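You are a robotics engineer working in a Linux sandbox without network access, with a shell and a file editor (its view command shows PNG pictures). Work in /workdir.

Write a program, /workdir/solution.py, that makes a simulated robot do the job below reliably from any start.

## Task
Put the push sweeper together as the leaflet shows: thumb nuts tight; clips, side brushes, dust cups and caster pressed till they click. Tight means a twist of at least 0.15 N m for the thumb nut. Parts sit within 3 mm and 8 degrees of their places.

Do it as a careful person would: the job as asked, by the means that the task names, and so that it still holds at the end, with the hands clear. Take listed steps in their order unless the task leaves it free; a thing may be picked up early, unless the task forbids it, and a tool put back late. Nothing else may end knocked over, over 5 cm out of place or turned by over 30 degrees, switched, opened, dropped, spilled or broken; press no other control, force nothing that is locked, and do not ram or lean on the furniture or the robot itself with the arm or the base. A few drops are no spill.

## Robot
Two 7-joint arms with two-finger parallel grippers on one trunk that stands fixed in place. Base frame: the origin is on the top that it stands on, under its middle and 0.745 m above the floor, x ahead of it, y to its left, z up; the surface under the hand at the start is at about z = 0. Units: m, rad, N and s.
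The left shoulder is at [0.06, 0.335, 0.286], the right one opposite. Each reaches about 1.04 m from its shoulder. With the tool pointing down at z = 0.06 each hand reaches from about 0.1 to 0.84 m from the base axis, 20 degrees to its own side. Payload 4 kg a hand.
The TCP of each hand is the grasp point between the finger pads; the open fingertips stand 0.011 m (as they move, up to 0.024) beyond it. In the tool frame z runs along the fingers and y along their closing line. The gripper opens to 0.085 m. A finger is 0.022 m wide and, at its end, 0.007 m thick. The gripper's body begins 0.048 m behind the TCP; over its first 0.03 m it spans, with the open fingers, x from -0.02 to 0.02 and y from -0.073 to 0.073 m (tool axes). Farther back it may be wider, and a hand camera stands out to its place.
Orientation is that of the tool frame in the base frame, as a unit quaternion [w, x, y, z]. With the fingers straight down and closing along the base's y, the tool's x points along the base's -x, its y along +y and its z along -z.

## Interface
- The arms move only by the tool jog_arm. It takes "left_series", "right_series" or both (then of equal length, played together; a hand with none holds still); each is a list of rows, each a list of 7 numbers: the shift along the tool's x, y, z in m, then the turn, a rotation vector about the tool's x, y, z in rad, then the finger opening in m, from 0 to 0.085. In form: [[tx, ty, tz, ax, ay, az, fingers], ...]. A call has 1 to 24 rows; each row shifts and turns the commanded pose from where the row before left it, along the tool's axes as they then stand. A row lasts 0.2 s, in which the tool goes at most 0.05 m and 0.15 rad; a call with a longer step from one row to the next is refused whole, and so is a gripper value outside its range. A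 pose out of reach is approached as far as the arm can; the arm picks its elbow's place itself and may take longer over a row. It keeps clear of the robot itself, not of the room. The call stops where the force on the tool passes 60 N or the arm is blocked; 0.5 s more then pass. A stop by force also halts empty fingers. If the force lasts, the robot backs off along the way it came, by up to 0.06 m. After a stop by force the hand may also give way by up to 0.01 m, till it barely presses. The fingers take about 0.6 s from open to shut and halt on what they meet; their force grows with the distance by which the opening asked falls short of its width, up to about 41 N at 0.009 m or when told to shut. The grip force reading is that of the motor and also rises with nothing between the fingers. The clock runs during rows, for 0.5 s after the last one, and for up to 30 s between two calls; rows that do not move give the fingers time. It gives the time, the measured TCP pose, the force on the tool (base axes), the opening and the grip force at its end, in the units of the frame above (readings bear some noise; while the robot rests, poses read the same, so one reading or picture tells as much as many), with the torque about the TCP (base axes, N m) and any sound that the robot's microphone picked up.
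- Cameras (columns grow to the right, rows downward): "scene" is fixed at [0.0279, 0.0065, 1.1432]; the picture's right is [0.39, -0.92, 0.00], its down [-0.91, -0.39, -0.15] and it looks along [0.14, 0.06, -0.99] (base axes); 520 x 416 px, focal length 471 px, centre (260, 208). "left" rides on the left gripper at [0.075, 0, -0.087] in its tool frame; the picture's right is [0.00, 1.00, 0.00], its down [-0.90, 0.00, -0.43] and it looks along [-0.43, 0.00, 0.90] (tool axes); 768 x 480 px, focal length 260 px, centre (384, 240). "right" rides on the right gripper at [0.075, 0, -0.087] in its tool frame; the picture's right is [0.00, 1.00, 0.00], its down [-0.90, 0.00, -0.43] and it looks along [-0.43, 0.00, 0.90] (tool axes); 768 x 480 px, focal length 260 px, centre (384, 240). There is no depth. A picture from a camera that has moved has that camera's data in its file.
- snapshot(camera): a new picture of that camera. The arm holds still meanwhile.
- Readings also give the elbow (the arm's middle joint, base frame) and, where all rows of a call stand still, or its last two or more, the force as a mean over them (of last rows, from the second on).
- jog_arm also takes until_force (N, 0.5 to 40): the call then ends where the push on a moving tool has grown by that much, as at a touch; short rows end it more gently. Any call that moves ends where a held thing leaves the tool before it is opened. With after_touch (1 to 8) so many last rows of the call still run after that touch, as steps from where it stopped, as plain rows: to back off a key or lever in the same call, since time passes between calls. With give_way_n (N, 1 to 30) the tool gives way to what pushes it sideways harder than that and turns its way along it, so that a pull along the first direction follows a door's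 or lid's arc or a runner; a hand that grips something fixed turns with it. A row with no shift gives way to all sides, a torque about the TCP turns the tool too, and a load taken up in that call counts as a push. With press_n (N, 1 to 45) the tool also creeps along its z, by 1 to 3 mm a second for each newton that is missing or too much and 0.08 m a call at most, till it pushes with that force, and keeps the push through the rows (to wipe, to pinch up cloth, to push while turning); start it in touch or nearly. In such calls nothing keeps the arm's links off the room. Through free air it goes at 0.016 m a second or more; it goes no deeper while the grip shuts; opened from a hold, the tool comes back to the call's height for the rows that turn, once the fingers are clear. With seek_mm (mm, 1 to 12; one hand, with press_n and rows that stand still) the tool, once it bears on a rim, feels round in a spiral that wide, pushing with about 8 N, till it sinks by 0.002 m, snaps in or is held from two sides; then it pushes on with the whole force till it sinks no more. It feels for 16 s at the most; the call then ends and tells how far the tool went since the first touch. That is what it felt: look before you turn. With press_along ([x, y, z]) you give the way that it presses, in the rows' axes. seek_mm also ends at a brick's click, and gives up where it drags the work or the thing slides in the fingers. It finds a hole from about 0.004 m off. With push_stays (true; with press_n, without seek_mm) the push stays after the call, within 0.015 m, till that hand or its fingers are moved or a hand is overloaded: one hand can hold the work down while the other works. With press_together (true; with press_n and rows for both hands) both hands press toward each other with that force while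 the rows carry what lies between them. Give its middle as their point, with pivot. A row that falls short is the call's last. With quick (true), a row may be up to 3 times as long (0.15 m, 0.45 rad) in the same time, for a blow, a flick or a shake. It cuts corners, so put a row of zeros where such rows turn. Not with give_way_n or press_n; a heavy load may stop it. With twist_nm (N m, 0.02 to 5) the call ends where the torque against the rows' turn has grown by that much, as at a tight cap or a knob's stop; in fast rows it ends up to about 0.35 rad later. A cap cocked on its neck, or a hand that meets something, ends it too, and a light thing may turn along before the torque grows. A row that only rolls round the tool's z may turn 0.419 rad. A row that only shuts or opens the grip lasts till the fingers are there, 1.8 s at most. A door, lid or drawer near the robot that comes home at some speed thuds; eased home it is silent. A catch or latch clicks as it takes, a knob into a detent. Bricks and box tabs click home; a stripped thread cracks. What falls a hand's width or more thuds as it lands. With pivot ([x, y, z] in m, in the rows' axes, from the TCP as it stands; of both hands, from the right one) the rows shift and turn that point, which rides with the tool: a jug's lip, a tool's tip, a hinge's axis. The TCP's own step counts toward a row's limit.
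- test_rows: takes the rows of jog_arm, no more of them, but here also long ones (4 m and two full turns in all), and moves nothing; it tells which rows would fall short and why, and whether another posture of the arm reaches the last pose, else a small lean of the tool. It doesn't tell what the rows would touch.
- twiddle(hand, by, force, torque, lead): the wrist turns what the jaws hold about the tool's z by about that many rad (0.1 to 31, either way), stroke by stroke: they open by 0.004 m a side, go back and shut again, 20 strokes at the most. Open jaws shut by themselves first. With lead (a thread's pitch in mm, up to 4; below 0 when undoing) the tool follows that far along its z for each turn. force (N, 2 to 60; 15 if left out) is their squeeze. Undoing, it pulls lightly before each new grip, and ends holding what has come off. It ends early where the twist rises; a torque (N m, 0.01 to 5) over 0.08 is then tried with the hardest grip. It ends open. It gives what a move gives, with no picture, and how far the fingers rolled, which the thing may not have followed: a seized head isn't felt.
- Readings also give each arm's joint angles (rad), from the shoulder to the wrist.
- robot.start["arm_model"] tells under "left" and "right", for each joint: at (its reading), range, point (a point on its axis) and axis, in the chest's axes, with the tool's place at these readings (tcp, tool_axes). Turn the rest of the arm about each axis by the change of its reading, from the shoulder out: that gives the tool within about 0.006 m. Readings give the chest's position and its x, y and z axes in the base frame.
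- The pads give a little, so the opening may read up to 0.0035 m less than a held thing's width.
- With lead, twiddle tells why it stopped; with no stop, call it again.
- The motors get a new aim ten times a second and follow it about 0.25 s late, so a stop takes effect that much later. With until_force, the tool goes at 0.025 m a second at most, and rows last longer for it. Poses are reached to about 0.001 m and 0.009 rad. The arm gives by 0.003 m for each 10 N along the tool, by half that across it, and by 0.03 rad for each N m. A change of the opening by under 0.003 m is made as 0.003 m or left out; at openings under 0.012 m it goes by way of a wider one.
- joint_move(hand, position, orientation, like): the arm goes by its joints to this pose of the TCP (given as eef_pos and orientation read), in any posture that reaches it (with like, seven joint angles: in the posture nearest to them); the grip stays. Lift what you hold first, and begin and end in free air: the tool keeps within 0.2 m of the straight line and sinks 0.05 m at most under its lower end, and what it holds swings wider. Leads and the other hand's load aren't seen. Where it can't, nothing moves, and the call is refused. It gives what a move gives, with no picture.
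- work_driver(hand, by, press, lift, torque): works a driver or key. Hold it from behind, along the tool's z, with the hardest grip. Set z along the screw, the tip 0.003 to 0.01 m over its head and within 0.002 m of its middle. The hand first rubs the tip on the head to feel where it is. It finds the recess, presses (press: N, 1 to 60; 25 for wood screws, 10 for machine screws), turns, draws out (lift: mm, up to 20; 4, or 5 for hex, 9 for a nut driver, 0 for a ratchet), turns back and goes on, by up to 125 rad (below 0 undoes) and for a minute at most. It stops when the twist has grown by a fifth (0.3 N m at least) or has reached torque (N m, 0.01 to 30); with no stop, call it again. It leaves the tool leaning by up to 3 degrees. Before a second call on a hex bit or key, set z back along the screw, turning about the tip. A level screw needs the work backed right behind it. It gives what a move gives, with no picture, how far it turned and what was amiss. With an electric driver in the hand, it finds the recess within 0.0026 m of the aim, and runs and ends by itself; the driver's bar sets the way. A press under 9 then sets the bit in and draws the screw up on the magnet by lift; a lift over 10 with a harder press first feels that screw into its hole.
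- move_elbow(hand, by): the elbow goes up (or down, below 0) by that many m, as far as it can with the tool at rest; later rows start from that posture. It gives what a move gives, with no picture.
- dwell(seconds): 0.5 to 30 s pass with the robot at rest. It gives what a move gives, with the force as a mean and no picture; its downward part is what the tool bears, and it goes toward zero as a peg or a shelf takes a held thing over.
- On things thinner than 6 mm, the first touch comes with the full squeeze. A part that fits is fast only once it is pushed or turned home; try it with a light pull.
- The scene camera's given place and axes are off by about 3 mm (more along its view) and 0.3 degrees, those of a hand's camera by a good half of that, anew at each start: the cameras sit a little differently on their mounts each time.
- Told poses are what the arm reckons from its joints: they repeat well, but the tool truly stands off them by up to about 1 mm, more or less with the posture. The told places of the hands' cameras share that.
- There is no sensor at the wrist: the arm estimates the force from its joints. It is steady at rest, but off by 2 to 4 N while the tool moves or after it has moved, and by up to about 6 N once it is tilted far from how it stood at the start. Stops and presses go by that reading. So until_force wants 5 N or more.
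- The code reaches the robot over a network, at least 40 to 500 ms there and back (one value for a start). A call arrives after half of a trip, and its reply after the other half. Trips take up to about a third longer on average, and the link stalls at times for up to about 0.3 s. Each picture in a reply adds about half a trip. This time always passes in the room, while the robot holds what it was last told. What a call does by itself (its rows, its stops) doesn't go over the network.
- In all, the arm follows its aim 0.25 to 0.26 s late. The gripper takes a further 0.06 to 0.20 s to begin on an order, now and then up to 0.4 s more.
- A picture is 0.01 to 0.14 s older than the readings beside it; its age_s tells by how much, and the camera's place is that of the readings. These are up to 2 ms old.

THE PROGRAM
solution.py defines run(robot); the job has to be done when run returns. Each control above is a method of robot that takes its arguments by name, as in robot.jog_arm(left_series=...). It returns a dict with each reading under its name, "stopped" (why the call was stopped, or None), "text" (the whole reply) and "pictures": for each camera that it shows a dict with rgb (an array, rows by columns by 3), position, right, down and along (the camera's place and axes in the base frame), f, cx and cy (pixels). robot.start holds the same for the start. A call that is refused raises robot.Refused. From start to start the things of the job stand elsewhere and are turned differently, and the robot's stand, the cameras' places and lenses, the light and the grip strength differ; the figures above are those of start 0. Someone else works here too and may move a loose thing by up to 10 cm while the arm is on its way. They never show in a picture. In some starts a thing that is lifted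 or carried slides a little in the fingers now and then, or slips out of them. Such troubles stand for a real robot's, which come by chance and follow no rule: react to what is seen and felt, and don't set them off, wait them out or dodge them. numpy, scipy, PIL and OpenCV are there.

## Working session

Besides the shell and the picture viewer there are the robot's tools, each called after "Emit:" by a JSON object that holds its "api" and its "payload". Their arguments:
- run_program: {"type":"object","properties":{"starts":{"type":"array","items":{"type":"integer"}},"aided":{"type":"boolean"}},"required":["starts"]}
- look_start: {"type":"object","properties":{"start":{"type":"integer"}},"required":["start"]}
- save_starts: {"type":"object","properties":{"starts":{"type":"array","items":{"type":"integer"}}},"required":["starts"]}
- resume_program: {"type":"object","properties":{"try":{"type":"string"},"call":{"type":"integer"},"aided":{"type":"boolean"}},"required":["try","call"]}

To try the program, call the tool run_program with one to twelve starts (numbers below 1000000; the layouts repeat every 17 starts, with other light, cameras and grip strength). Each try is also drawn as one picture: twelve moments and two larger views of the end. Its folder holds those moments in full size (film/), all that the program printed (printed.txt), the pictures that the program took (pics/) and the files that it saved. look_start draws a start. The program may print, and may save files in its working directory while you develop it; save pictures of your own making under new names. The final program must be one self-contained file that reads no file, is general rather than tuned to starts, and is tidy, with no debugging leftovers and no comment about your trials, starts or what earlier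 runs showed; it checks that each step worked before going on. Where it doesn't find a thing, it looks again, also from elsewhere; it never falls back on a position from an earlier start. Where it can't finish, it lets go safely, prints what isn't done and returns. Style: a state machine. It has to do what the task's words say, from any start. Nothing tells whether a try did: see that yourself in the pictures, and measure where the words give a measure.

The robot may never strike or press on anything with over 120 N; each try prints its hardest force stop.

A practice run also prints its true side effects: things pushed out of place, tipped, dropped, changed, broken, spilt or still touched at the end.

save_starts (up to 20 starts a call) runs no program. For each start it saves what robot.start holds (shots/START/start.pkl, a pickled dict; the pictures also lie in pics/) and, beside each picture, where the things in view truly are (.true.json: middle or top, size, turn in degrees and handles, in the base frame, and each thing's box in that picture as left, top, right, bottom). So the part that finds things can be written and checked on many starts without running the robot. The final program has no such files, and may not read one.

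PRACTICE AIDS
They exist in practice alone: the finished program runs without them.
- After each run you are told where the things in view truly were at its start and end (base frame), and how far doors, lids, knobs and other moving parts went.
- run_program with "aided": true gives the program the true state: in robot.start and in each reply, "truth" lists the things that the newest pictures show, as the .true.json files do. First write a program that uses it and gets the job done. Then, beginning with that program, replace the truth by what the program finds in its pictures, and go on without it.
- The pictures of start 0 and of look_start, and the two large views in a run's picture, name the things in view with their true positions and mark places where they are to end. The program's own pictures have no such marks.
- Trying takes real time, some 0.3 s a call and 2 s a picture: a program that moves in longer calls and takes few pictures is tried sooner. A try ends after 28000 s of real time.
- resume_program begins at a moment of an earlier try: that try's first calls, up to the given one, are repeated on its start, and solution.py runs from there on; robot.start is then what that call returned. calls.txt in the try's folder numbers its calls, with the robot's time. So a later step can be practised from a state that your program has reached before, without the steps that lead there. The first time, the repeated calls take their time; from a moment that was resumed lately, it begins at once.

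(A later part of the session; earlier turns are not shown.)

```bash
cd /workdir; cat src/h_motion.py
```

```text
# ---------------------------------------------------------------- moving the arms

class Setback(Exception):
    """A step did not go as planned; the job takes stock and tries again."""


class Slip(Setback):
    """A part has left the fingers."""


class Refusal(Setback):
    """The robot has refused a call."""


class Room:
    """Where it is safe to move. Walls are not seen: they are taken to stand clear of everything that is."""

    WAYS = circle(1, sides=48)

    def __init__(self):
        self.bounds = np.full(len(self.WAYS), -math.inf)
        self.shell = self.leaflet = None
        self.parts, self.stands = [], []
        self.open_places = {kind: list(kind.places) for kind in KINDS}
        self.on_table = np.zeros((0, 2))
        self.heard_click = False

    @property
    def wanted(self):
        """The kinds that are still to be fitted, in the leaflet's order."""
        return [kind for kind in KINDS if self.open_places[kind]]

    @property
    def loose(self):
        return [part for part in self.parts if not part.fitted]

    @property
    def fitted(self):
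        """The parts in the shell, whose own frames are given in the shell's."""
        return [part.at(self.shell.frame @ part.frame) for part in self.parts if part.fitted]

    def widen(self, points, radii):
        reached = np.atleast_2d(points)[:, :2] @ self.WAYS.T + np.reshape(radii, (-1, 1))
        self.bounds = np.maximum(self.bounds, reached.max(0))

    def wall_gap(self, points):
        return (self.bounds - points[..., :2] @ self.WAYS.T).min(-1)

    def fixtures(self):
        return [POLE] + [self.leaflet] * (self.leaflet is not None)

    def lying_about(self):
        """The loose parts that there is good reason to believe in, and their stands."""
        parts = [part for part in self.loose if part.is_sure or part.evidence > 0.2]
        return parts + [part.stand for part in parts if part.stand and part.is_sure] + self.stands

    def clutter(self):
        """The shell as a block, and the parts that lie about."""
        return self.lying_about() + ([Thing(SHELL_BULK, self.shell.frame)] if self.shell else [])

    def obstacles(self, but=None):
        """All that is on the table, in its true shape."""
        return [thing for thing in self.lying_about() if thing is not but] + [self.shell] + self.fitted


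class Arm:
    """One arm with its gripper and camera."""

    def __init__(self, robot, side, room):
        self.robot, self.side, self.room = robot, side, room
        self.chain = Chain(robot.start, side)
        self.reading, self.other = robot.start, None
        self.mount, self.calibrated = np.eye(4), False
        self.camera_offsets = []                        # of the camera's told place from where the tool's puts it
        self.aim, self.grip = self.tool, FULL_OPEN      # what the arm and the fingers were last told
        self.load = None                                # the part in the fingers, in the tool's frame
        self.parked = False
        self.chance = np.random.default_rng(0)

    # ---- readings

    @property
    def tool(self):
        w, x, y, z = self.reading[self.side + "_orientation"]
        return pose(self.reading[self.side + "_eef_pos"], Rotation.from_quat([x, y, z, w]).as_matrix())

    @property
    def posture(self):
        return np.array(self.reading[self.side + "_joint angles"], float)

    @property
    def opening(self):
        return float(np.clip(self.reading[self.side + "_width"], 0, FULL_OPEN))

    @property
    def force(self):
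        return np.array(self.reading[self.side + "_wrist_force"], float)

    @property
    def twist(self):
        """The torque that holds the tool back from rolling forward."""
        return -float(self.tool[:3, 2] @ self.reading[self.side + "_moment"])

    @property
    def level_axes(self):
        """Along the pads, across them and upward."""
        across = self.tool[:3, 1]
        up = unit(EZ - across * across[2])
        return np.c_[np.cross(across, up), across, up]

    @property
    def carried(self):
        return self.load.at(self.tool @ self.load.frame)

    def call(self, control, aim=None, **arguments):
        """Works a control; aim is the pose that it leaves the arm with, where that is known."""
        try:
            reply = getattr(self.robot, control)(**arguments)
        except self.robot.Refused as refusal:
            raise Refusal(f"{control} was refused: {refusal}") from refusal
        self.reading = self.other.reading = {**self.reading, **reply}
        self.aim = self.tool if aim is None or reply["stopped"] else aim
        self.room.heard_click |= bool(re.search("heard:.*(snap|click)", reply["text"]))
        if self.load and ("left the tool" in str(reply["stopped"]) or self.opening < 2 * MM):
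            load, self.load = self.load, None
            raise Slip(f"the {load.kind.name} has slipped out")
        return reply

    # ---- the body as an obstacle

    def body(self):
        return self.chain.limbs(self.posture) + [Thing(hand_shape(round(self.opening / MM)), self.tool)]

    def blockers(self, posture, tool, opening, with_other=True):
        """What may stand in the way of this hand's camera."""
        own = [Thing(hand_shape(round(opening / MM)), tool), self.chain.limbs(posture)[0], self.chain.column()]
        return own + [self.other.chain.column()] + self.other.body() * with_other + self.room.fixtures()

    def view_of(self, picture):
        """A view whose place is reckoned as the tool's is, so that the two are off in the same way."""
        self.camera_offsets.append(picture["position"] - apply(self.tool, CAMERA[:3, 3]))
        picture = {**picture, "position": picture["position"] - np.mean(self.camera_offsets, 0)}
        return View(picture, self.mount, self.blockers(self.posture, self.tool, self.opening))

    def look(self):
        return self.view_of(self.call("snapshot", self.aim, camera=self.side)["pictures"][self.side])

    def clearance(self, postures, opening, things, load=None, with_other=True):
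        """For each posture: the gap to the walls, to the robot and fixtures, and to the table and these things."""
        centres, radii = self.chain.beads(postures, opening)
        if load is not None:
            tools = self.chain.forward(postures)[1]
            points = apply(load.frame, load.shape.points[::1 + len(load.shape.points) // 60])
            centres = np.concatenate([centres, points @ tools[:, :3, :3].transpose(0, 2, 1) + tools[:, None, :3, 3]], 1)
            radii = np.r_[radii, np.zeros(len(points))]

        def gap(obstacles, first=0):
            points = centres[:, first:].reshape(-1, 3)
            least = np.min([t.distance(points, 0.09) for t in obstacles] or [np.ones(len(points))], 0)
            return (least.reshape(len(postures), -1) - radii[first:]).min(1)

        upper, hand = slice(0, Chain.UPPER_BEADS), slice(Chain.LIMB_BEADS, None)
        folded = norm(centres[:, upper, None] - centres[:, None, hand]) - radii[upper, None] - radii[hand]
        other = [self.other.chain.column()] + (self.other.bulk() if with_other else [self.other.chain.raised_arm()])
        robot = np.min([folded.min((1, 2)), gap([self.chain.column()], Chain.UPPER_BEADS),
                        gap(other + self.room.fixtures())], 0)
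        table = np.minimum((centres[..., 2] - radii).min(1), gap(things, Chain.LIMB_BEADS))
        return (self.room.wall_gap(centres) - radii).min(1), robot, table

    def bulk(self):
        return self.chain.limbs(self.posture) + [Thing(HAND_BULK, self.tool)]

    def margin(self, postures, with_other=True, daring=0.0):
        """By how much each posture is clear enough to pass through."""
        opening = self.opening if self.load else max(self.opening, self.grip)
        walls, robot, table = self.clearance(postures, opening, self.room.clutter(), self.load, with_other)
        return np.min([walls + 2 * daring, robot - 0.015 + daring, table - 0.012 + 0.5 * daring], 0)

    def strain(self, tools, opening, things):
        """How near each pose comes to the joints' limits and to obstacles; infinite where it can't be taken."""
        postures, slack = self.chain.solve(tools)
        cost, reached = np.full(len(tools), math.inf), slack > 0.05
        if reached.any():
            walls, robot, table = self.clearance(postures[reached], opening, things, with_other=False)
            gaps = np.array([(slack[reached] - 0.05) / 0.25, (walls + 0.012) / 0.05, (robot - 0.006) / 0.03, table / 0.004])
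            nearness = np.maximum(1 - gaps, 0) ** 2
            cost[reached] = np.where(gaps.min(0) > 0, np.array([0.3, 1, 1, 1]) @ nearness, math.inf)
        return cost + 0.4 * norm((tools[:, :3, 3] - self.chain.shoulder)[:, :2]) ** 2

    # ---- long moves, by the joints

    def postures_about(self, middle, count, radii, heights, tilt):
        """Postures, and their poses, with the tool more or less downward, drawn from all round a point."""
        draw = self.chance.uniform
        heading, yaw, out = draw(-math.pi, math.pi, count), draw(-math.pi, math.pi, count), draw(*radii, count)
        tools = np.tile(np.eye(4), (count, 1, 1))
        tools[:, :3, :3] = Rotation.from_euler("ZY", np.c_[yaw, draw(-tilt, tilt, count)]).as_matrix() @ DOWN
        tools[:, :3, 3] = np.c_[middle[0] + out * np.cos(heading), middle[1] + out * np.sin(heading), draw(*heights, count)]
        postures, slack = self.chain.solve(tools)
        return postures[slack > 0.1], tools[slack > 0.1]

    def route(self, goal, daring):
        """Postures that lead to the goal by straight moves of the joints, or None."""
        ends = np.array([self.posture, goal])
        needed = min(0, self.margin(ends, daring=daring).min() - 0.002)

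        def span(a, b):
            return norm((b - a) * (0.5, 0.6, 0.4, 0.5, 0.25, 0.25, 0.12))

        def is_free(a, b):
            return all(self.margin(np.linspace(a, b, 3 + int(span(a, b) / step)), daring=daring).min() >= needed
                       for step in (0.08, 0.012))

        if is_free(*ends):
            return [goal]
        tools = self.chain.forward(ends)[1]
        raised, slack = self.chain.solve(np.array([shifted(tool, EZ * up) for tool in tools for up in (0.02, 0.06, 0.15)]))
        upright = ends * (1, 0.15, 1, 1, 1, 1, 1)
        stops = np.vstack([upright, upright + upright[:, [2]] * (1, 0, -1, 0, 0, 0, 0), raised[slack > 0],
                           np.repeat(ends, 40, 0) + self.chance.normal(0, 0.25, (80, 7)) * (1, 1, 0, 1, 1, 1, 1),
                           self.postures_about(self.chain.shoulder, 600, (0.15, 0.6), (0.1, 0.5), 0.4)[0]])
        stops = stops[((stops > self.chain.limits[:, 0] + 0.05) & (stops < self.chain.limits[:, 1] - 0.05)).all(1)]
        stops = stops[self.margin(stops, daring=daring) >= needed]
        stops = np.vstack([ends, stops[np.argsort(span(ends[0], stops) + span(stops, goal))[:150]]])
        lengths, known = span(stops[:, None], stops) + 0.1, {(0, 1): False}
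        lengths[0, 1] = lengths[1, 0] = 0
        while len(known) < 250:
            before, path = dijkstra(lengths, indices=1, return_predecessors=True)[1], [0]
            if before[0] < 0:
                break
            while path[-1] != 1:
                path.append(before[path[-1]])
            for a, b in zip(path, path[1:]):
                if (a, b) not in known:
                    known[a, b] = known[b, a] = is_free(stops[a], stops[b])
                    lengths[a, b] = lengths[b, a] = 0.5 * lengths[a, b] * known[a, b]
                if not known[a, b]:
                    break
            else:
                return list(stops[path[1:]])
        return None

    def legs(self, start, end):
        """Splits a move of the joints until the tool keeps near the straight line in each leg."""
        path = self.chain.forward(np.linspace(start, end, 9))[1][:, :3, 3]
        strays = norm(path - np.linspace(path[0], path[-1], 9)).max() > 0.12
        sinks = path[:, 2].min() < min(path[0, 2], path[-1, 2]) - 0.025
        middle = (start + end) / 2
        return self.legs(start, middle) + self.legs(middle, end) if strays or sinks else [end]

    def swing(self, posture, tool):
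        """One leg of a long move; where the robot refuses it, rows follow the same path."""
        x, y, z, w = Rotation.from_matrix(tool[:3, :3]).as_quat().tolist()
        try:
            stopped = self.call("joint_move", tool, hand=self.side, position=tool[:3, 3].tolist(),
                                orientation=[w, x, y, z], like=posture.tolist())["stopped"]
        except Refusal:
            dbg('REFUSED', self.side, self.posture, posture, tool[:3, 3], 'other', self.other.posture, self.clearance(np.linspace(self.posture, posture, 9), self.opening, []))
            if np.abs(posture - self.posture).max() < 0.3:
                return self.slide(tool)
            halfway = (self.posture + posture) / 2
            self.swing(halfway, self.chain.forward(halfway[None])[1][0])
            return self.swing(posture, tool)
        if stopped:
            raise Setback(f"the {self.side} arm was {stopped}")

    def travel(self, tool):
        """Goes to a far pose of the tool, round whatever is in the way."""
        goal = self.chain.solve(tool[None])[0][0]
        if np.abs(goal - self.posture).max() < 0.01:
            return
        route = self.route(goal, 0) or self.route(goal, 0.006) or self.route(goal, 0.012)
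        if route is None:
            raise Setback(f"the {self.side} arm finds no free way")
        self.parked = False
        legs = [leg for a, b in zip([self.posture] + route, route) for leg in self.legs(a, b)]
        for leg, frame in zip(legs, [*self.chain.forward(np.array(legs))[1][:-1], tool]):
            self.swing(leg, frame)

    def park(self, tools=()):
        """Folds the arm up high, out of the way of the other one and of these poses of its tool."""
        postures = self.other.chain.solve(np.reshape(tools, (-1, 4, 4)))[0] if len(tools) else self.other.posture[None]
        if len(tools) > 1:
            postures = np.linspace(postures[0], postures[-1], 7)
        centres, radii = self.other.chain.beads(postures, FULL_OPEN)

        def room_left(posture, tool):
            bulk = self.chain.limbs(posture) + [Thing(HAND_BULK, tool)]
            return min((thing.distance(centres.reshape(-1, 3), 0.2).reshape(len(postures), -1) - radii).min()
                       for thing in bulk)

        if self.parked and room_left(self.posture, self.tool) > 0.05:
            return
        headings = np.sign(self.chain.shoulder[1]) * np.arange(-165, 166, 15) * DEG
        spots = np.array([flat_pose(*self.chain.shoulder[:2], heading) @ pose((0.23, 0, 0.5), turn(EZ * math.pi) @ DOWN)
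                          for heading in headings])
        stands = self.chain.solve(spots)[0]
        merits = [10 * min(margin, 0) + min(room_left(posture, tool), 0.12) - 0.01 * abs(heading - 0.3 * headings[-1] / 3)
                  for margin, posture, tool, heading in zip(self.margin(stands), stands, spots, headings)]
        self.travel(spots[np.argmax(merits)])
        self.parked = True

    # ---- short moves, along straight lines

    def jog(self, rows, **options):
        aim = self.aim
        for row in rows:
            aim = aim @ pose(row[:3], turn(row[3:]))
        series = {self.side + "_series": [[*map(float, row), self.grip] for row in rows]}
        self.parked = False
        return self.call("jog_arm", None if "press_n" in options else aim, **series, **options)

    def step(self, target, pace):
        """Tells the tool to go straight to a pose, by so much in each row."""
        shift, spin = apply(inverse(self.aim), target[:3, 3]), turn_of(inverse(self.aim) @ target)
        count = int(np.clip(math.ceil(max(norm(shift) / pace, norm(spin) / 0.14)), 1, 24))
        stopped = self.jog([np.r_[turn(-spin * k / count) @ shift, spin] / count for k in range(count)])["stopped"]
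        if stopped:
            raise Setback(f"the {self.side} arm was {stopped}")

    def slide(self, target, pace=0.012):
        """Goes straight to a pose, through free air."""
        self.step(target, pace)
        if norm(self.tool[:3, 3] - target[:3, 3]) > 2 * MM:         # after a push, the arm's own aim lies elsewhere
            self.aim = self.tool
            self.step(target, pace)
        if norm(self.tool[:3, 3] - target[:3, 3]) > 5 * MM:
            self.aim = self.tool
            raise Setback(f"the {self.side} hand falls short of its aim")

    def sink(self, target, up=EZ):
        """Comes down to a pose in short steps, as far as nothing is in the way; tells whether it got there."""
        unloaded, depth = self.force, (self.aim[:3, 3] - target[:3, 3]) @ up
        for height in np.linspace(depth, 0, max(math.ceil(depth / (3.8 * MM)), 1) + 1)[1:]:
            self.step(shifted(target, up * height), 2 * MM)
            lag = (self.tool[:3, 3] - self.aim[:3, 3]) @ up
            if lag > 1.3 * MM and (self.force - unloaded) @ up > 3.5 or lag > 3.5 * MM:
                dbg('    blocked', round(lag / MM, 1), self.force - unloaded, 'to go', round(norm(target[:3, 3] - self.tool[:3, 3]) / MM, 1))
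                self.step(shifted(self.aim, up * lag), 2 * MM)
                return False
        return True

    def push_down(self, force, rows=np.zeros((10, 6)), **options):
        return self.jog(rows, press_n=force, press_along=(-self.aim[2, :3]).tolist(), **options)

    def roll(self, angle, pace, lead=0.0, **options):
        """Turns the tool about its z by so much in each row, following a thread; tells whether it was stopped."""
        count = math.ceil(abs(angle) / pace)
        return bool(self.jog(np.tile(np.r_[EZ * lead / math.tau, EZ] * angle / count, (count, 1)), **options)["stopped"])

        self.grip = float(np.clip(opening, 0, FULL_OPEN))
        if abs(self.opening - self.grip) > 1.5 * MM:
            self.jog(np.zeros((1, 6)))
```

```bash
cd /workdir; cat src/i_plan.py src/f_kinds.py
```

```text
# ---------------------------------------------------------------- choosing an arm and a grasp

CARRY_HEIGHT = 0.074
WIDE_PLAY, CLOSE_PLAY = 5 * MM, 2 * MM
SECOND_TRIP = 1.0
STROKE = 120 * DEG              # the turn that a nut is given in one grip


def rise_of(thing):
    """How far a thing has to be lifted to pass over all the others."""
    return max(CARRY_HEIGHT - thing.corners[:, 2].min(), 0.03)


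def backed_off(tools, rise):
    """The poses from which open fingers come down: straight above, but in the plane of their pads."""
    way = EZ - tools[..., :3, 1] * tools[..., 2:3, 1]
    result = tools.copy()
    result[..., :3, 3] += way * rise / np.maximum(way[..., 2:], 0.5)
    return result


def poise(tools, openings, weight):
    """The cost of the tool's lean, for rows of poses with one opening each; infinite where it meets the table."""
    lean, slant = np.arccos(np.clip(-tools[..., 2, 2], -1, 1)), np.abs(tools[..., 2, 1])
    cost = np.where((lean < 72 * DEG) & (slant < 0.6), weight * lean ** 2 + 5 * slant ** 2, math.inf)
    for opening in np.unique(openings):
        beads, chosen = hand_beads(round(opening / MM)), np.isfinite(cost) & (openings == opening)[:, None]
        heights = (tools[chosen][:, 2, :3] @ beads[:, :3].T + tools[chosen][:, 2, 3:] - beads[:, 3]).min(1)
        cost[chosen] += np.where(heights > 0.7 * MM, np.maximum(1 - heights / (3 * MM), 0), math.inf)
    return cost


@lru_cache(maxsize=None)
def landings(kind):
    """The ways to set a part down: its frames when it is let go, those in which it then rests, and their costs."""
    ways = (EX,) if kind.spins is ROUND else (EX, -EX, EY, -EY)
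    choices = [(rest, rest, 3.0 + order if order else 0.0) for order, rest in enumerate(kind.rests)]
    choices += [(spun(way * angle * DEG) @ kind.rests[0], kind.rests[0], 1.5 * angle / max(kind.rights_itself, 30))
                for angle in range(10, kind.rights_itself + 1, 10) for way in ways]
    frames, rests, costs = zip(*((frame @ spin, rest @ spin, cost) for frame, rest, cost in choices for spin in kind.spins))
    frames = [shifted(frame, -EZ * apply(frame, kind.shape.corners)[:, 2].min()) for frame in frames]
    return np.array(frames), np.array(rests), np.array(costs)


@dataclass(eq=False)
class Plan:
    """One trip of one part."""
    arm: Arm
    part: Part
    grasp: np.ndarray           # the tool in the part's frame
    width: float
    goal: np.ndarray            # the part's frame at the end, in the shell's frame if it goes to a place
    cost: float
    place: np.ndarray = None
    play: float = WIDE_PLAY     # between the part and each open finger, where it is taken


def cheapest(plans):
    return min((plan for plan in plans if plan and math.isfinite(plan.cost)), key=lambda plan: plan.cost, default=None)


class Planner:
    """Finds the easiest way to bring a part to a place, by way of a spot on the table where that helps."""

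    def __init__(self, room, arms):
        self.room, self.arms = room, arms
        self.failures = []

    def shun(self, arm, tool):
        """Makes poses like this one dearer from now on."""
        self.failures.append((arm, tool))

    def costs(self, arm, tools, openings, rise, things, weight):
        """The cost of coming down to each pose; the rows of poses have one opening each."""
        cost = poise(tools, openings, weight)
        for tool in [tool for failed, tool in self.failures if failed is arm]:
            near = norm(tools[..., :3, 3] - tool[:3, 3]) < 0.04
            cost += near * (0.3 + 1.5 * (np.sum(tools[..., :3, :3] * tool[:3, :3], (-2, -1)) > 2.6))
        for (height, share), opening in itertools.product(((0, 1), (0.012, 0), (rise, 1)), np.unique(openings)):
            usable = np.isfinite(cost) & (openings == opening)[:, None]
            strain = arm.strain(backed_off(tools[usable], height), opening, things)
            cost[usable] += strain if share else np.where(np.isfinite(strain), 0, math.inf)
        return cost

    def taking(self, arm, part, grasps, play, others):
        """The cost of each grasp (row) in each of its turns (column) on a part that lies so."""
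        tools = part.frame @ part.kind.spins @ grasps.frames[:, None]
        return self.costs(arm, tools, grasps.widths + 2 * play, rise_of(part), others + [part], 1.5)

    def can_take(self, plan):
        """Whether the planned grasp is still free."""
        part, opening = plan.part, np.array([plan.width + 2 * plan.play])
        return math.isfinite(self.costs(plan.arm, (part.frame @ plan.grasp)[None, None], opening, rise_of(part),
                                        self.room.obstacles(part) + [part], 0)[0, 0])

    def placing(self, arm, kind, grasps, place, others):
        """The same for a part in its place."""
        there = Thing(kind.shape, self.room.shell.frame @ place)
        tools = there.frame @ kind.spins @ grasps.frames[:, None]
        cost = self.costs(arm, tools, grasps.widths + 2 * CLOSE_PLAY, rise_of(there), others, 6)
        steps = range(-1, round(STROKE / math.tau * len(ROUND)) + 2) if kind.threaded else [0]
        return np.mean([np.roll(cost, step, 1) for step in steps], 0)

    def pressing(self, arm, part):
        """The pose in which shut fingers bear on the top of a part, or None."""
        grasps = from_above(0, part.shape.high[2] / MM)
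        tools = (part.frame @ ROUND @ grasps.frames[:, None]).reshape(1, -1, 4, 4)
        cost = self.costs(arm, tools, np.zeros(1), 0.04, self.room.obstacles(), 10)[0]
        cost += 0.1 * (3 - np.sum(tools[0, :, :3, :3] * arm.tool[:3, :3], (1, 2)))
        return tools[0, cost.argmin()] if np.isfinite(cost).any() else None

    def best(self, parts, places, may_stage=True):
        """The next trip toward putting one of the parts into one of the places, or None."""
        kind = parts[0].kind
        placings = [(arm, place, self.placing(arm, kind, kind.grasps, place, self.room.obstacles()))
                    for arm in self.arms for place in places]
        least = min(placing.min() for _, _, placing in placings)
        for play, grasps in itertools.product((WIDE_PLAY, CLOSE_PLAY), (kind.grasps, kind.pinches)):
            plan = cheapest(self.direct(part, placings, play, self.room.obstacles(part)) for part in parts if part.is_upright)
            if plan and (plan.cost < least + SECOND_TRIP + 0.8 or not may_stage):
                return plan
            staged = [self.staging(arm, part, grasps, play, placings) for part in parts for arm in self.arms
                      if part.is_upright or grasps is kind.pinches]
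            plan = cheapest([plan] + staged)
            if plan:
                return plan
        return None

    def direct(self, part, placings, play, others):
        """The best trip from where a part stands straight to a place."""
        kind, plans = part.kind, []
        takings = {arm: self.taking(arm, part, kind.grasps, play, others) for arm in self.arms}
        for arm, place, placing in placings:
            costs = takings[arm].min(1) + placing.min(1)
            row = costs.argmin()
            first, last = kind.spins[takings[arm][row].argmin()], kind.spins[placing[row].argmin()]
            plans.append(Plan(arm, part, first @ kind.grasps.frames[row], kind.grasps.widths[row],
                              place @ last @ inverse(first), costs[row], place, play))
        return cheapest(plans)

    def staging(self, arm, part, grasps, play, placings):
        """The best trip of this arm that leaves the part lying better than it does."""
        taking = self.taking(arm, part, grasps, play, self.room.obstacles(part))
        rows = np.flatnonzero(np.isfinite(taking.min(1)))
        holds = Grasps(part.kind.spins[taking.argmin(1)] @ grasps.frames, grasps.widths)[rows]
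        plan = self.setting_down(arm, part, holds, taking.min(1)[rows], placings) if len(rows) else None
        return plan and replace(plan, play=play)

    def setting_down(self, arm, part, holds, so_far, placings=()):
        """The best of these holds, with a spot and a way to put the part on the table."""
        frames, rests, extra = landings(part.kind)
        others, spots = self.room.obstacles(part), self.free_spots(part)
        openings = holds.widths + 2 * WIDE_PLAY
        rough = so_far[:, None] + extra + poise(frames @ holds.frames[:, None], openings, 1.5)
        rows, columns = np.unravel_index(np.argsort(rough, None), rough.shape)
        firsts = np.sort(np.unique(rows * 100 + np.round(extra[columns] * 10), return_index=True)[1])[:12]
        rows, columns = rows[firsts], columns[firsts]
        goals = spots @ frames[columns, None]
        costs = self.costs(arm, goals @ holds.frames[rows, None], openings[rows], CARRY_HEIGHT, others, 1.5)
        costs += (so_far[rows] + extra[columns] + SECOND_TRIP)[:, None]
        plans = []
        for spot in np.argsort(costs.min(0))[::1 if part.kind.spins is not ROUND else 3][:16]:
            k = costs[:, spot].argmin()
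            if not costs[k, spot] + 1 < min([plan.cost for plan in plans], default=math.inf):
                break
            staged = Part(part.shape, spots[spot] @ rests[columns[k]], part.kind)
            onward = self.direct(staged, placings, WIDE_PLAY, others) if placings and staged.is_upright else None
            plans.append(Plan(arm, part, holds.frames[rows[k]], holds.widths[rows[k]], goals[k, spot],
                              costs[k, spot] + (min(onward.cost, 4) if onward else 4 * bool(placings))))
        return cheapest(plans)

    def free_spots(self, part):
        """Frames, turned every way, on free spots of the table that both arms reach well."""
        room, cells = self.room, table_grid(0.02)[0]
        hull = ConvexHull(room.on_table).equations
        cells = cells[(cells[:, :2] @ hull[:, :2].T + hull[:, 2]).max(1) < -0.5 * part.shape.radius]
        things = [t for t in room.clutter() + room.fixtures() if t is not part] + [a.chain.column() for a in self.arms]
        gaps = np.min([t.distance(cells + EZ * 0.002, 0.2) for t in things], 0) - part.shape.radius
        reaches = np.abs([norm((cells - arm.chain.shoulder)[:, :2]) - 0.43 for arm in self.arms])
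        costs = reaches.max(0) + 0.5 * reaches.min(0) + 4 * np.maximum(0.045 - gaps, 0) + 100 * (gaps < 0.012)
        spots = []
        while not spots or len(spots) < 7 * 12 and costs.min() < 100:
            cell = cells[costs.argmin()]
            costs[norm(cells - cell) < 0.09] = math.inf
            spots += [flat_pose(*cell[:2], yaw) for yaw in np.arange(0, 360, 30) * DEG]
        return np.array(spots)

    def onward(self, plan, places):
        """A new goal for the part in the fingers: one of the places if that can be, else the table."""
        arm, kind = plan.arm, plan.part.kind
        hold, plans = Grasps(inverse(arm.load.frame)[None], np.array([plan.width])), []
        for place in places:
            costs = self.placing(arm, kind, hold, place, self.room.obstacles())[0]
            plans.append(replace(plan, goal=place @ kind.spins[costs.argmin()], cost=costs.min(), place=place))
        return cheapest(plans) or self.setting_down(arm, plan.part, hold, np.zeros(1))


# ---------------------------------------------------------------- the kinds of part

def both_sides(x, y, z):
    return [pose(np.array([x, side * y, z]) * MM) for side in (1, -1)]


def in_the_middle(x, z):
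    return [pose(np.array([x, 0, z]) * MM)]


def spins_about(axis, degrees):
    return np.array([spun(axis * angle * DEG) for angle in degrees])


ROUND = spins_about(EZ, range(0, 360, 15))
END_FOR_END = spins_about(EZ, (0, 180))
ONE_WAY = spins_about(EZ, (0,))
ROLLING = np.vstack([spins_about(EY, range(0, 360, 10)) @ spin for spin in END_FOR_END])
UPRIGHT, OVERTURNED, ON_SIDE, ON_END = -EZ, EZ, EX, EY
GEAR_DOWNS = (UPRIGHT, EX + 0.55 * EZ, OVERTURNED)
TILTS = (0, 10, -10, 20, -20, 30, -30, 45, -45)


@dataclass
class Grasps:
    """Frames of the tool in a part's frame, and the part's width between the pads in each."""
    frames: np.ndarray
    widths: np.ndarray

    def __add__(self, other):
        return Grasps(np.vstack([self.frames, other.frames]), np.r_[self.widths, other.widths])

    def __getitem__(self, rows):
        return Grasps(self.frames[rows], self.widths[rows])


def from_above(width, level, tilts=TILTS, spots=(0,), yaws=(90,)):
    """Grasps in which the pads reach down to a level (mm) and close along y, turned by a yaw."""
    frames = []
    for yaw, spot, tilt in itertools.product(yaws, spots, np.multiply(tilts, DEG)):
        aside = np.clip(15 * math.sin(tilt), -10, 10)
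        touch = pose(np.array([spot, 0, level + abs(math.sin(tilt)) * (11 - abs(aside))]) * MM, turn(EY * tilt) @ DOWN)
        frames.append(spun(EZ * yaw * DEG) @ touch @ pose((aside * MM, 0, -tip_reach(width * MM))))
    return Grasps(np.array(frames), np.full(len(frames), width * MM))


def from_all_round(width, axes, points):
    """Grasps that close along one of the axes, with the ends of the pads on one of the points (mm)."""
    frames = [pose(np.multiply(point, MM), aligning(EY, axis)) @ spin
              @ pose((aside * MM, 0, depth * MM - tip_reach(width * MM)))
              for axis, point, spin in itertools.product(axes, points, spins_about(EY, range(0, 360, 15)))
              for aside, depth in itertools.product((-7, -3.5, 0, 3.5, 7), (3.5, 7))]
    return Grasps(np.array(frames), np.full(len(frames), width * MM))


@dataclass(eq=False)
class Kind:
    """How a part looks, how it is held, and where and how it goes into the shell."""
    name: str
    shape: Shape
    places: list                # its frames in the finished shell
    entry: float                # how far above its place it first meets the shell
    tint: tuple                 # log of red and of blue over green
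    shade: tuple                # the range of the log of its brightness over the table's
    period: float               # the turn about its z after which it looks the same
    spins: np.ndarray           # the turns of it that make no difference to its place
    downs: tuple                # the directions in its frame on which it can rest, from easy to awkward
    grasps: Grasps              # to fit it with
    pinches: Grasps             # to take it up with, however it lies
    rights_itself: int = 0      # from how many degrees it falls back upright
    clicks: bool = False
    threaded: bool = False
    meshes: bool = False        # its teeth may come to stand on those of its neighbour
    perch: float = None         # the height of its frame on the stand that it comes on
    stand: Shape = None
    painted: slice = field(default_factory=lambda: slice(None))     # the solids that have its colour
    doubt: float = None         # the score that other things reach as such a part
    rests: list = field(init=False)

    def __post_init__(self):
        self.doubt = self.doubt or (0.4 if self.is_grey else 0.3)
        facets = ConvexHull(self.shape.corners).equations
        self.rests = []
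        for down in self.downs:
            *normal, offset = facets[np.argmax(facets[:, :3] @ unit(down))]
            self.rests.append(pose((0, 0, -offset), aligning(np.array(normal), -EZ)))

    @property
    def likenesses(self):
        """The turns about its z after which it looks the same."""
        return spins_about(EZ, np.arange(0, 359, self.period / DEG or 1))

    @property
    def headroom(self):
        """How far above its place it may stand, to count as seated or be driven home from there."""
        return self.entry + 2 * MM if self.threaded else 6.5 * MM if self.clicks else 2.7 * MM

    @property
    def is_grey(self):
        return norm(np.array(self.tint)) < 0.2


@dataclass(eq=False)
class Part(Thing):
    kind: Kind
    fitted: bool = False
    score: float = 0.0          # in the view that gave its frame
    seen_from: float = math.inf
    evidence: float = 0.0       # gathered over all the views of it
    eyes: tuple = ()            # the places from which it has been seen
    studied: bool = False       # its frame comes from several views at once
    askew: bool = False         # it lies on other things, not in one of its rests

    @property
    def is_sure(self):
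        return self.studied or self.evidence >= 0.38

    @property
    def trust(self):
        return (self.score - 0.3) / math.sqrt(max(self.seen_from, 0.3))

    @property
    def is_upright(self):
        return (self.frame @ self.kind.spins)[:, 2, 2].max() > 0.99 and not self.askew

    def overlaps(self, other):
        return min(self.distance(other.centre[None])[0], other.distance(self.centre[None])[0]) < 3 * MM or (
            norm(self.centre - other.centre) < 0.015)

    def offset_from(self, frame):
        """The shift of its middle from that in another frame, and the least turn that makes a difference."""
        turns = np.sum((self.frame @ self.kind.spins)[:, :3, :3] * frame[:3, :3], (1, 2))
        return norm(self.centre - apply(frame, self.shape.centre)), math.acos(min((turns.max() - 1) / 2, 1))

    def height_over(self, place):
        """How far it stands above a place, or None if it is aside or aslant."""
        shift, twist = self.centre - apply(place, self.shape.centre), self.offset_from(place)[1]
        axis = 1 if self.kind.spins is ROLLING else 2
        lean = math.acos(min(abs(self.frame[:3, axis] @ place[:3, axis]), 1))
        return shift[2] if norm(shift[:2]) < 2.7 * MM and lean < 7 * DEG and twist < 12 * DEG else None

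    def move_to(self, frame):
        """Takes that one of the frame's likenesses which is nearest to its own."""
        frames = frame @ self.kind.likenesses
        self.frame = frames[np.sum(frames[:, :3, :3] * self.frame[:3, :3], (1, 2)).argmax()]

    @property
    def stand(self):
        """The stand on which it lies, if any."""
        if self.kind.perch and self.is_upright and abs(self.frame[2, 3] - self.kind.perch) < 2.5 * MM:
            return Thing(self.kind.stand, flat_pose(*self.frame[:2, 3], math.atan2(-self.frame[0, 1], self.frame[1, 1])))
        return None


def gear_kind(name, teeth, radius, x, y, tint, shade, shaft=None):
    return Kind(name, gear_shape(teeth, radius, shaft), both_sides(x, y, 11), 16 * MM, tint, shade, math.tau / teeth,
                ROUND, GEAR_DOWNS[:2 if shaft else 3], from_above(14, 10),
                from_all_round(14, [EX], [(0, 0, 16)]) + from_all_round(2 * radius + 6, [EX], [(0, 0, 4)]),
                30, meshes=True)


SMALL_GEAR = gear_kind("small gear", 12, 9.8, 6, 90, (0.01, -0.02), (-0.45, 0.45))
MIDDLE_GEAR = gear_kind("middle gear", 14, 11.8, 28.4, 76, (0.19, -0.7), (-1, 0.3))
LARGE_GEAR = gear_kind("large gear", 20, 17.7, 61.1, 86.5, (-0.24, 0.43), (-1.2, 0.2), shaft=38)
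COMB = Kind(
    "comb", comb_shape(), in_the_middle(15.75, 4.2), 16 * MM, (-0.35, -0.34), (-1.4, 0), 180 * DEG,
    END_FOR_END, (UPRIGHT, ON_END, ON_SIDE), from_above(10, 6),
    from_all_round(10, [EX], [(0, 0, 18)]) + from_all_round(37, [EZ, -EZ], [(3, 0, 18.5)]))
ROLLER = Kind(
    "roller", roller_shape(), in_the_middle(-19, 31.1), 9 * MM, (0.23, 0.47), (-1, 0.2), 180 * DEG,
    ROLLING, (UPRIGHT,), from_above(43, -5, TILTS[:7], (-30, 30)),
    from_above(43, -5, TILTS, (-45, -15, 15, 45)), perch=0.033, stand=cradle_shape(85, 63, 75))
WHEEL = Kind(
    "wheel", wheel_shape(), both_sides(-19, 112.25, 31.1), 32 * MM, (0.01, 0.03), (-1.8, -0.45), 180 * DEG,
    ROLLING, (UPRIGHT, EY - 0.4 * EZ), from_above(14, 9, (0,), yaws=(0,)),
    from_above(14, 9, (0,), yaws=(0,)) + from_all_round(52, [EX], [(0, 0, 0)]),
    perch=0.033, stand=cradle_shape(28, 8.5, 15.5))
CLIP = Kind(
    "clip", clip_shape(), both_sides(-19, 85.5, 29), 8.2 * MM, (0.52, -0.48), (-0.9, 0.4), 180 * DEG,
    END_FOR_END, (UPRIGHT, ON_SIDE, ON_END, OVERTURNED), from_above(26.6, 5),
    from_all_round(26.6, [EX], [(0, 0, 10), (0, 10, 10), (0, -10, 10)]) + from_all_round(34, [EY], [(0, 0, 13.5)]),
    20, clicks=True, doubt=0.58)
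COVER = Kind(
    "cover", cover_shape(), in_the_middle(61.1, 31.5), 17.5 * MM, (0.01, -0.01), (0.15, 0.9), 180 * DEG,
    END_FOR_END, (UPRIGHT,), from_above(46, -2) + from_above(46, 1.5, (0, 10, -10)),
    from_above(46, 1.5, TILTS[:7], (-30, 0, 30)), perch=0.01, stand=Shape([box(-32, 32, -70, 70, 0, 3)]), doubt=0.5)
NUT = Kind(
    "thumb nut", nut_shape(), both_sides(61.1, 27, 37.5), 8.2 * MM, (0, 0.03), (-1.8, -0.3), 0,
    ROUND, (UPRIGHT, ON_SIDE), from_above(25.2, 3, (0,)), from_all_round(25.2, [EX], [(0, 0, 12)]), 20,
    threaded=True)
BRUSH = Kind(
    "side brush", brush_shape(), both_sides(61.1, 86.5, 39), 10 * MM, (0.83, -0.02), (-1.3, 0.2), 120 * DEG,
    ROUND, (UPRIGHT, OVERTURNED), from_above(27.8, 3, spots=(-7, 7)),
    from_all_round(27.8, [EX], [(0, 0, 4), (0, 0, 11)]), 90, clicks=True, painted=slice(1))
CASTER = Kind(
    "caster", caster_shape(), in_the_middle(-69, 30), 9 * MM, (0, 0.01), (-0.7, 0.15), 0,
    ROUND, (UPRIGHT, ON_SIDE), from_above(22, 3), from_all_round(22, [EX], [(0, 0, 14)]), 10, clicks=True)
CUP = Kind(
    "dust cup", cup_shape(), both_sides(-68.9, 64.45, 4.2), 16 * MM, (-0.05, 0.06), (-0.7, 0.5), 360 * DEG,
    ONE_WAY, (UPRIGHT, ON_END, -ON_END, OVERTURNED, ON_SIDE, -ON_SIDE),
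    from_above(40, 28.5, TILTS[:7], (-9, 9), (90, -90)),
    from_all_round(40, [EX, -EX], [(0, 0, 29), (0, 0, 5)]) + from_all_round(34, [EZ, -EZ], [(0, 0, 17)]),
    20, clicks=True)
KINDS = (SMALL_GEAR, MIDDLE_GEAR, LARGE_GEAR, COMB, ROLLER, WHEEL, CLIP, COVER, NUT, BRUSH, CASTER, CUP)
```

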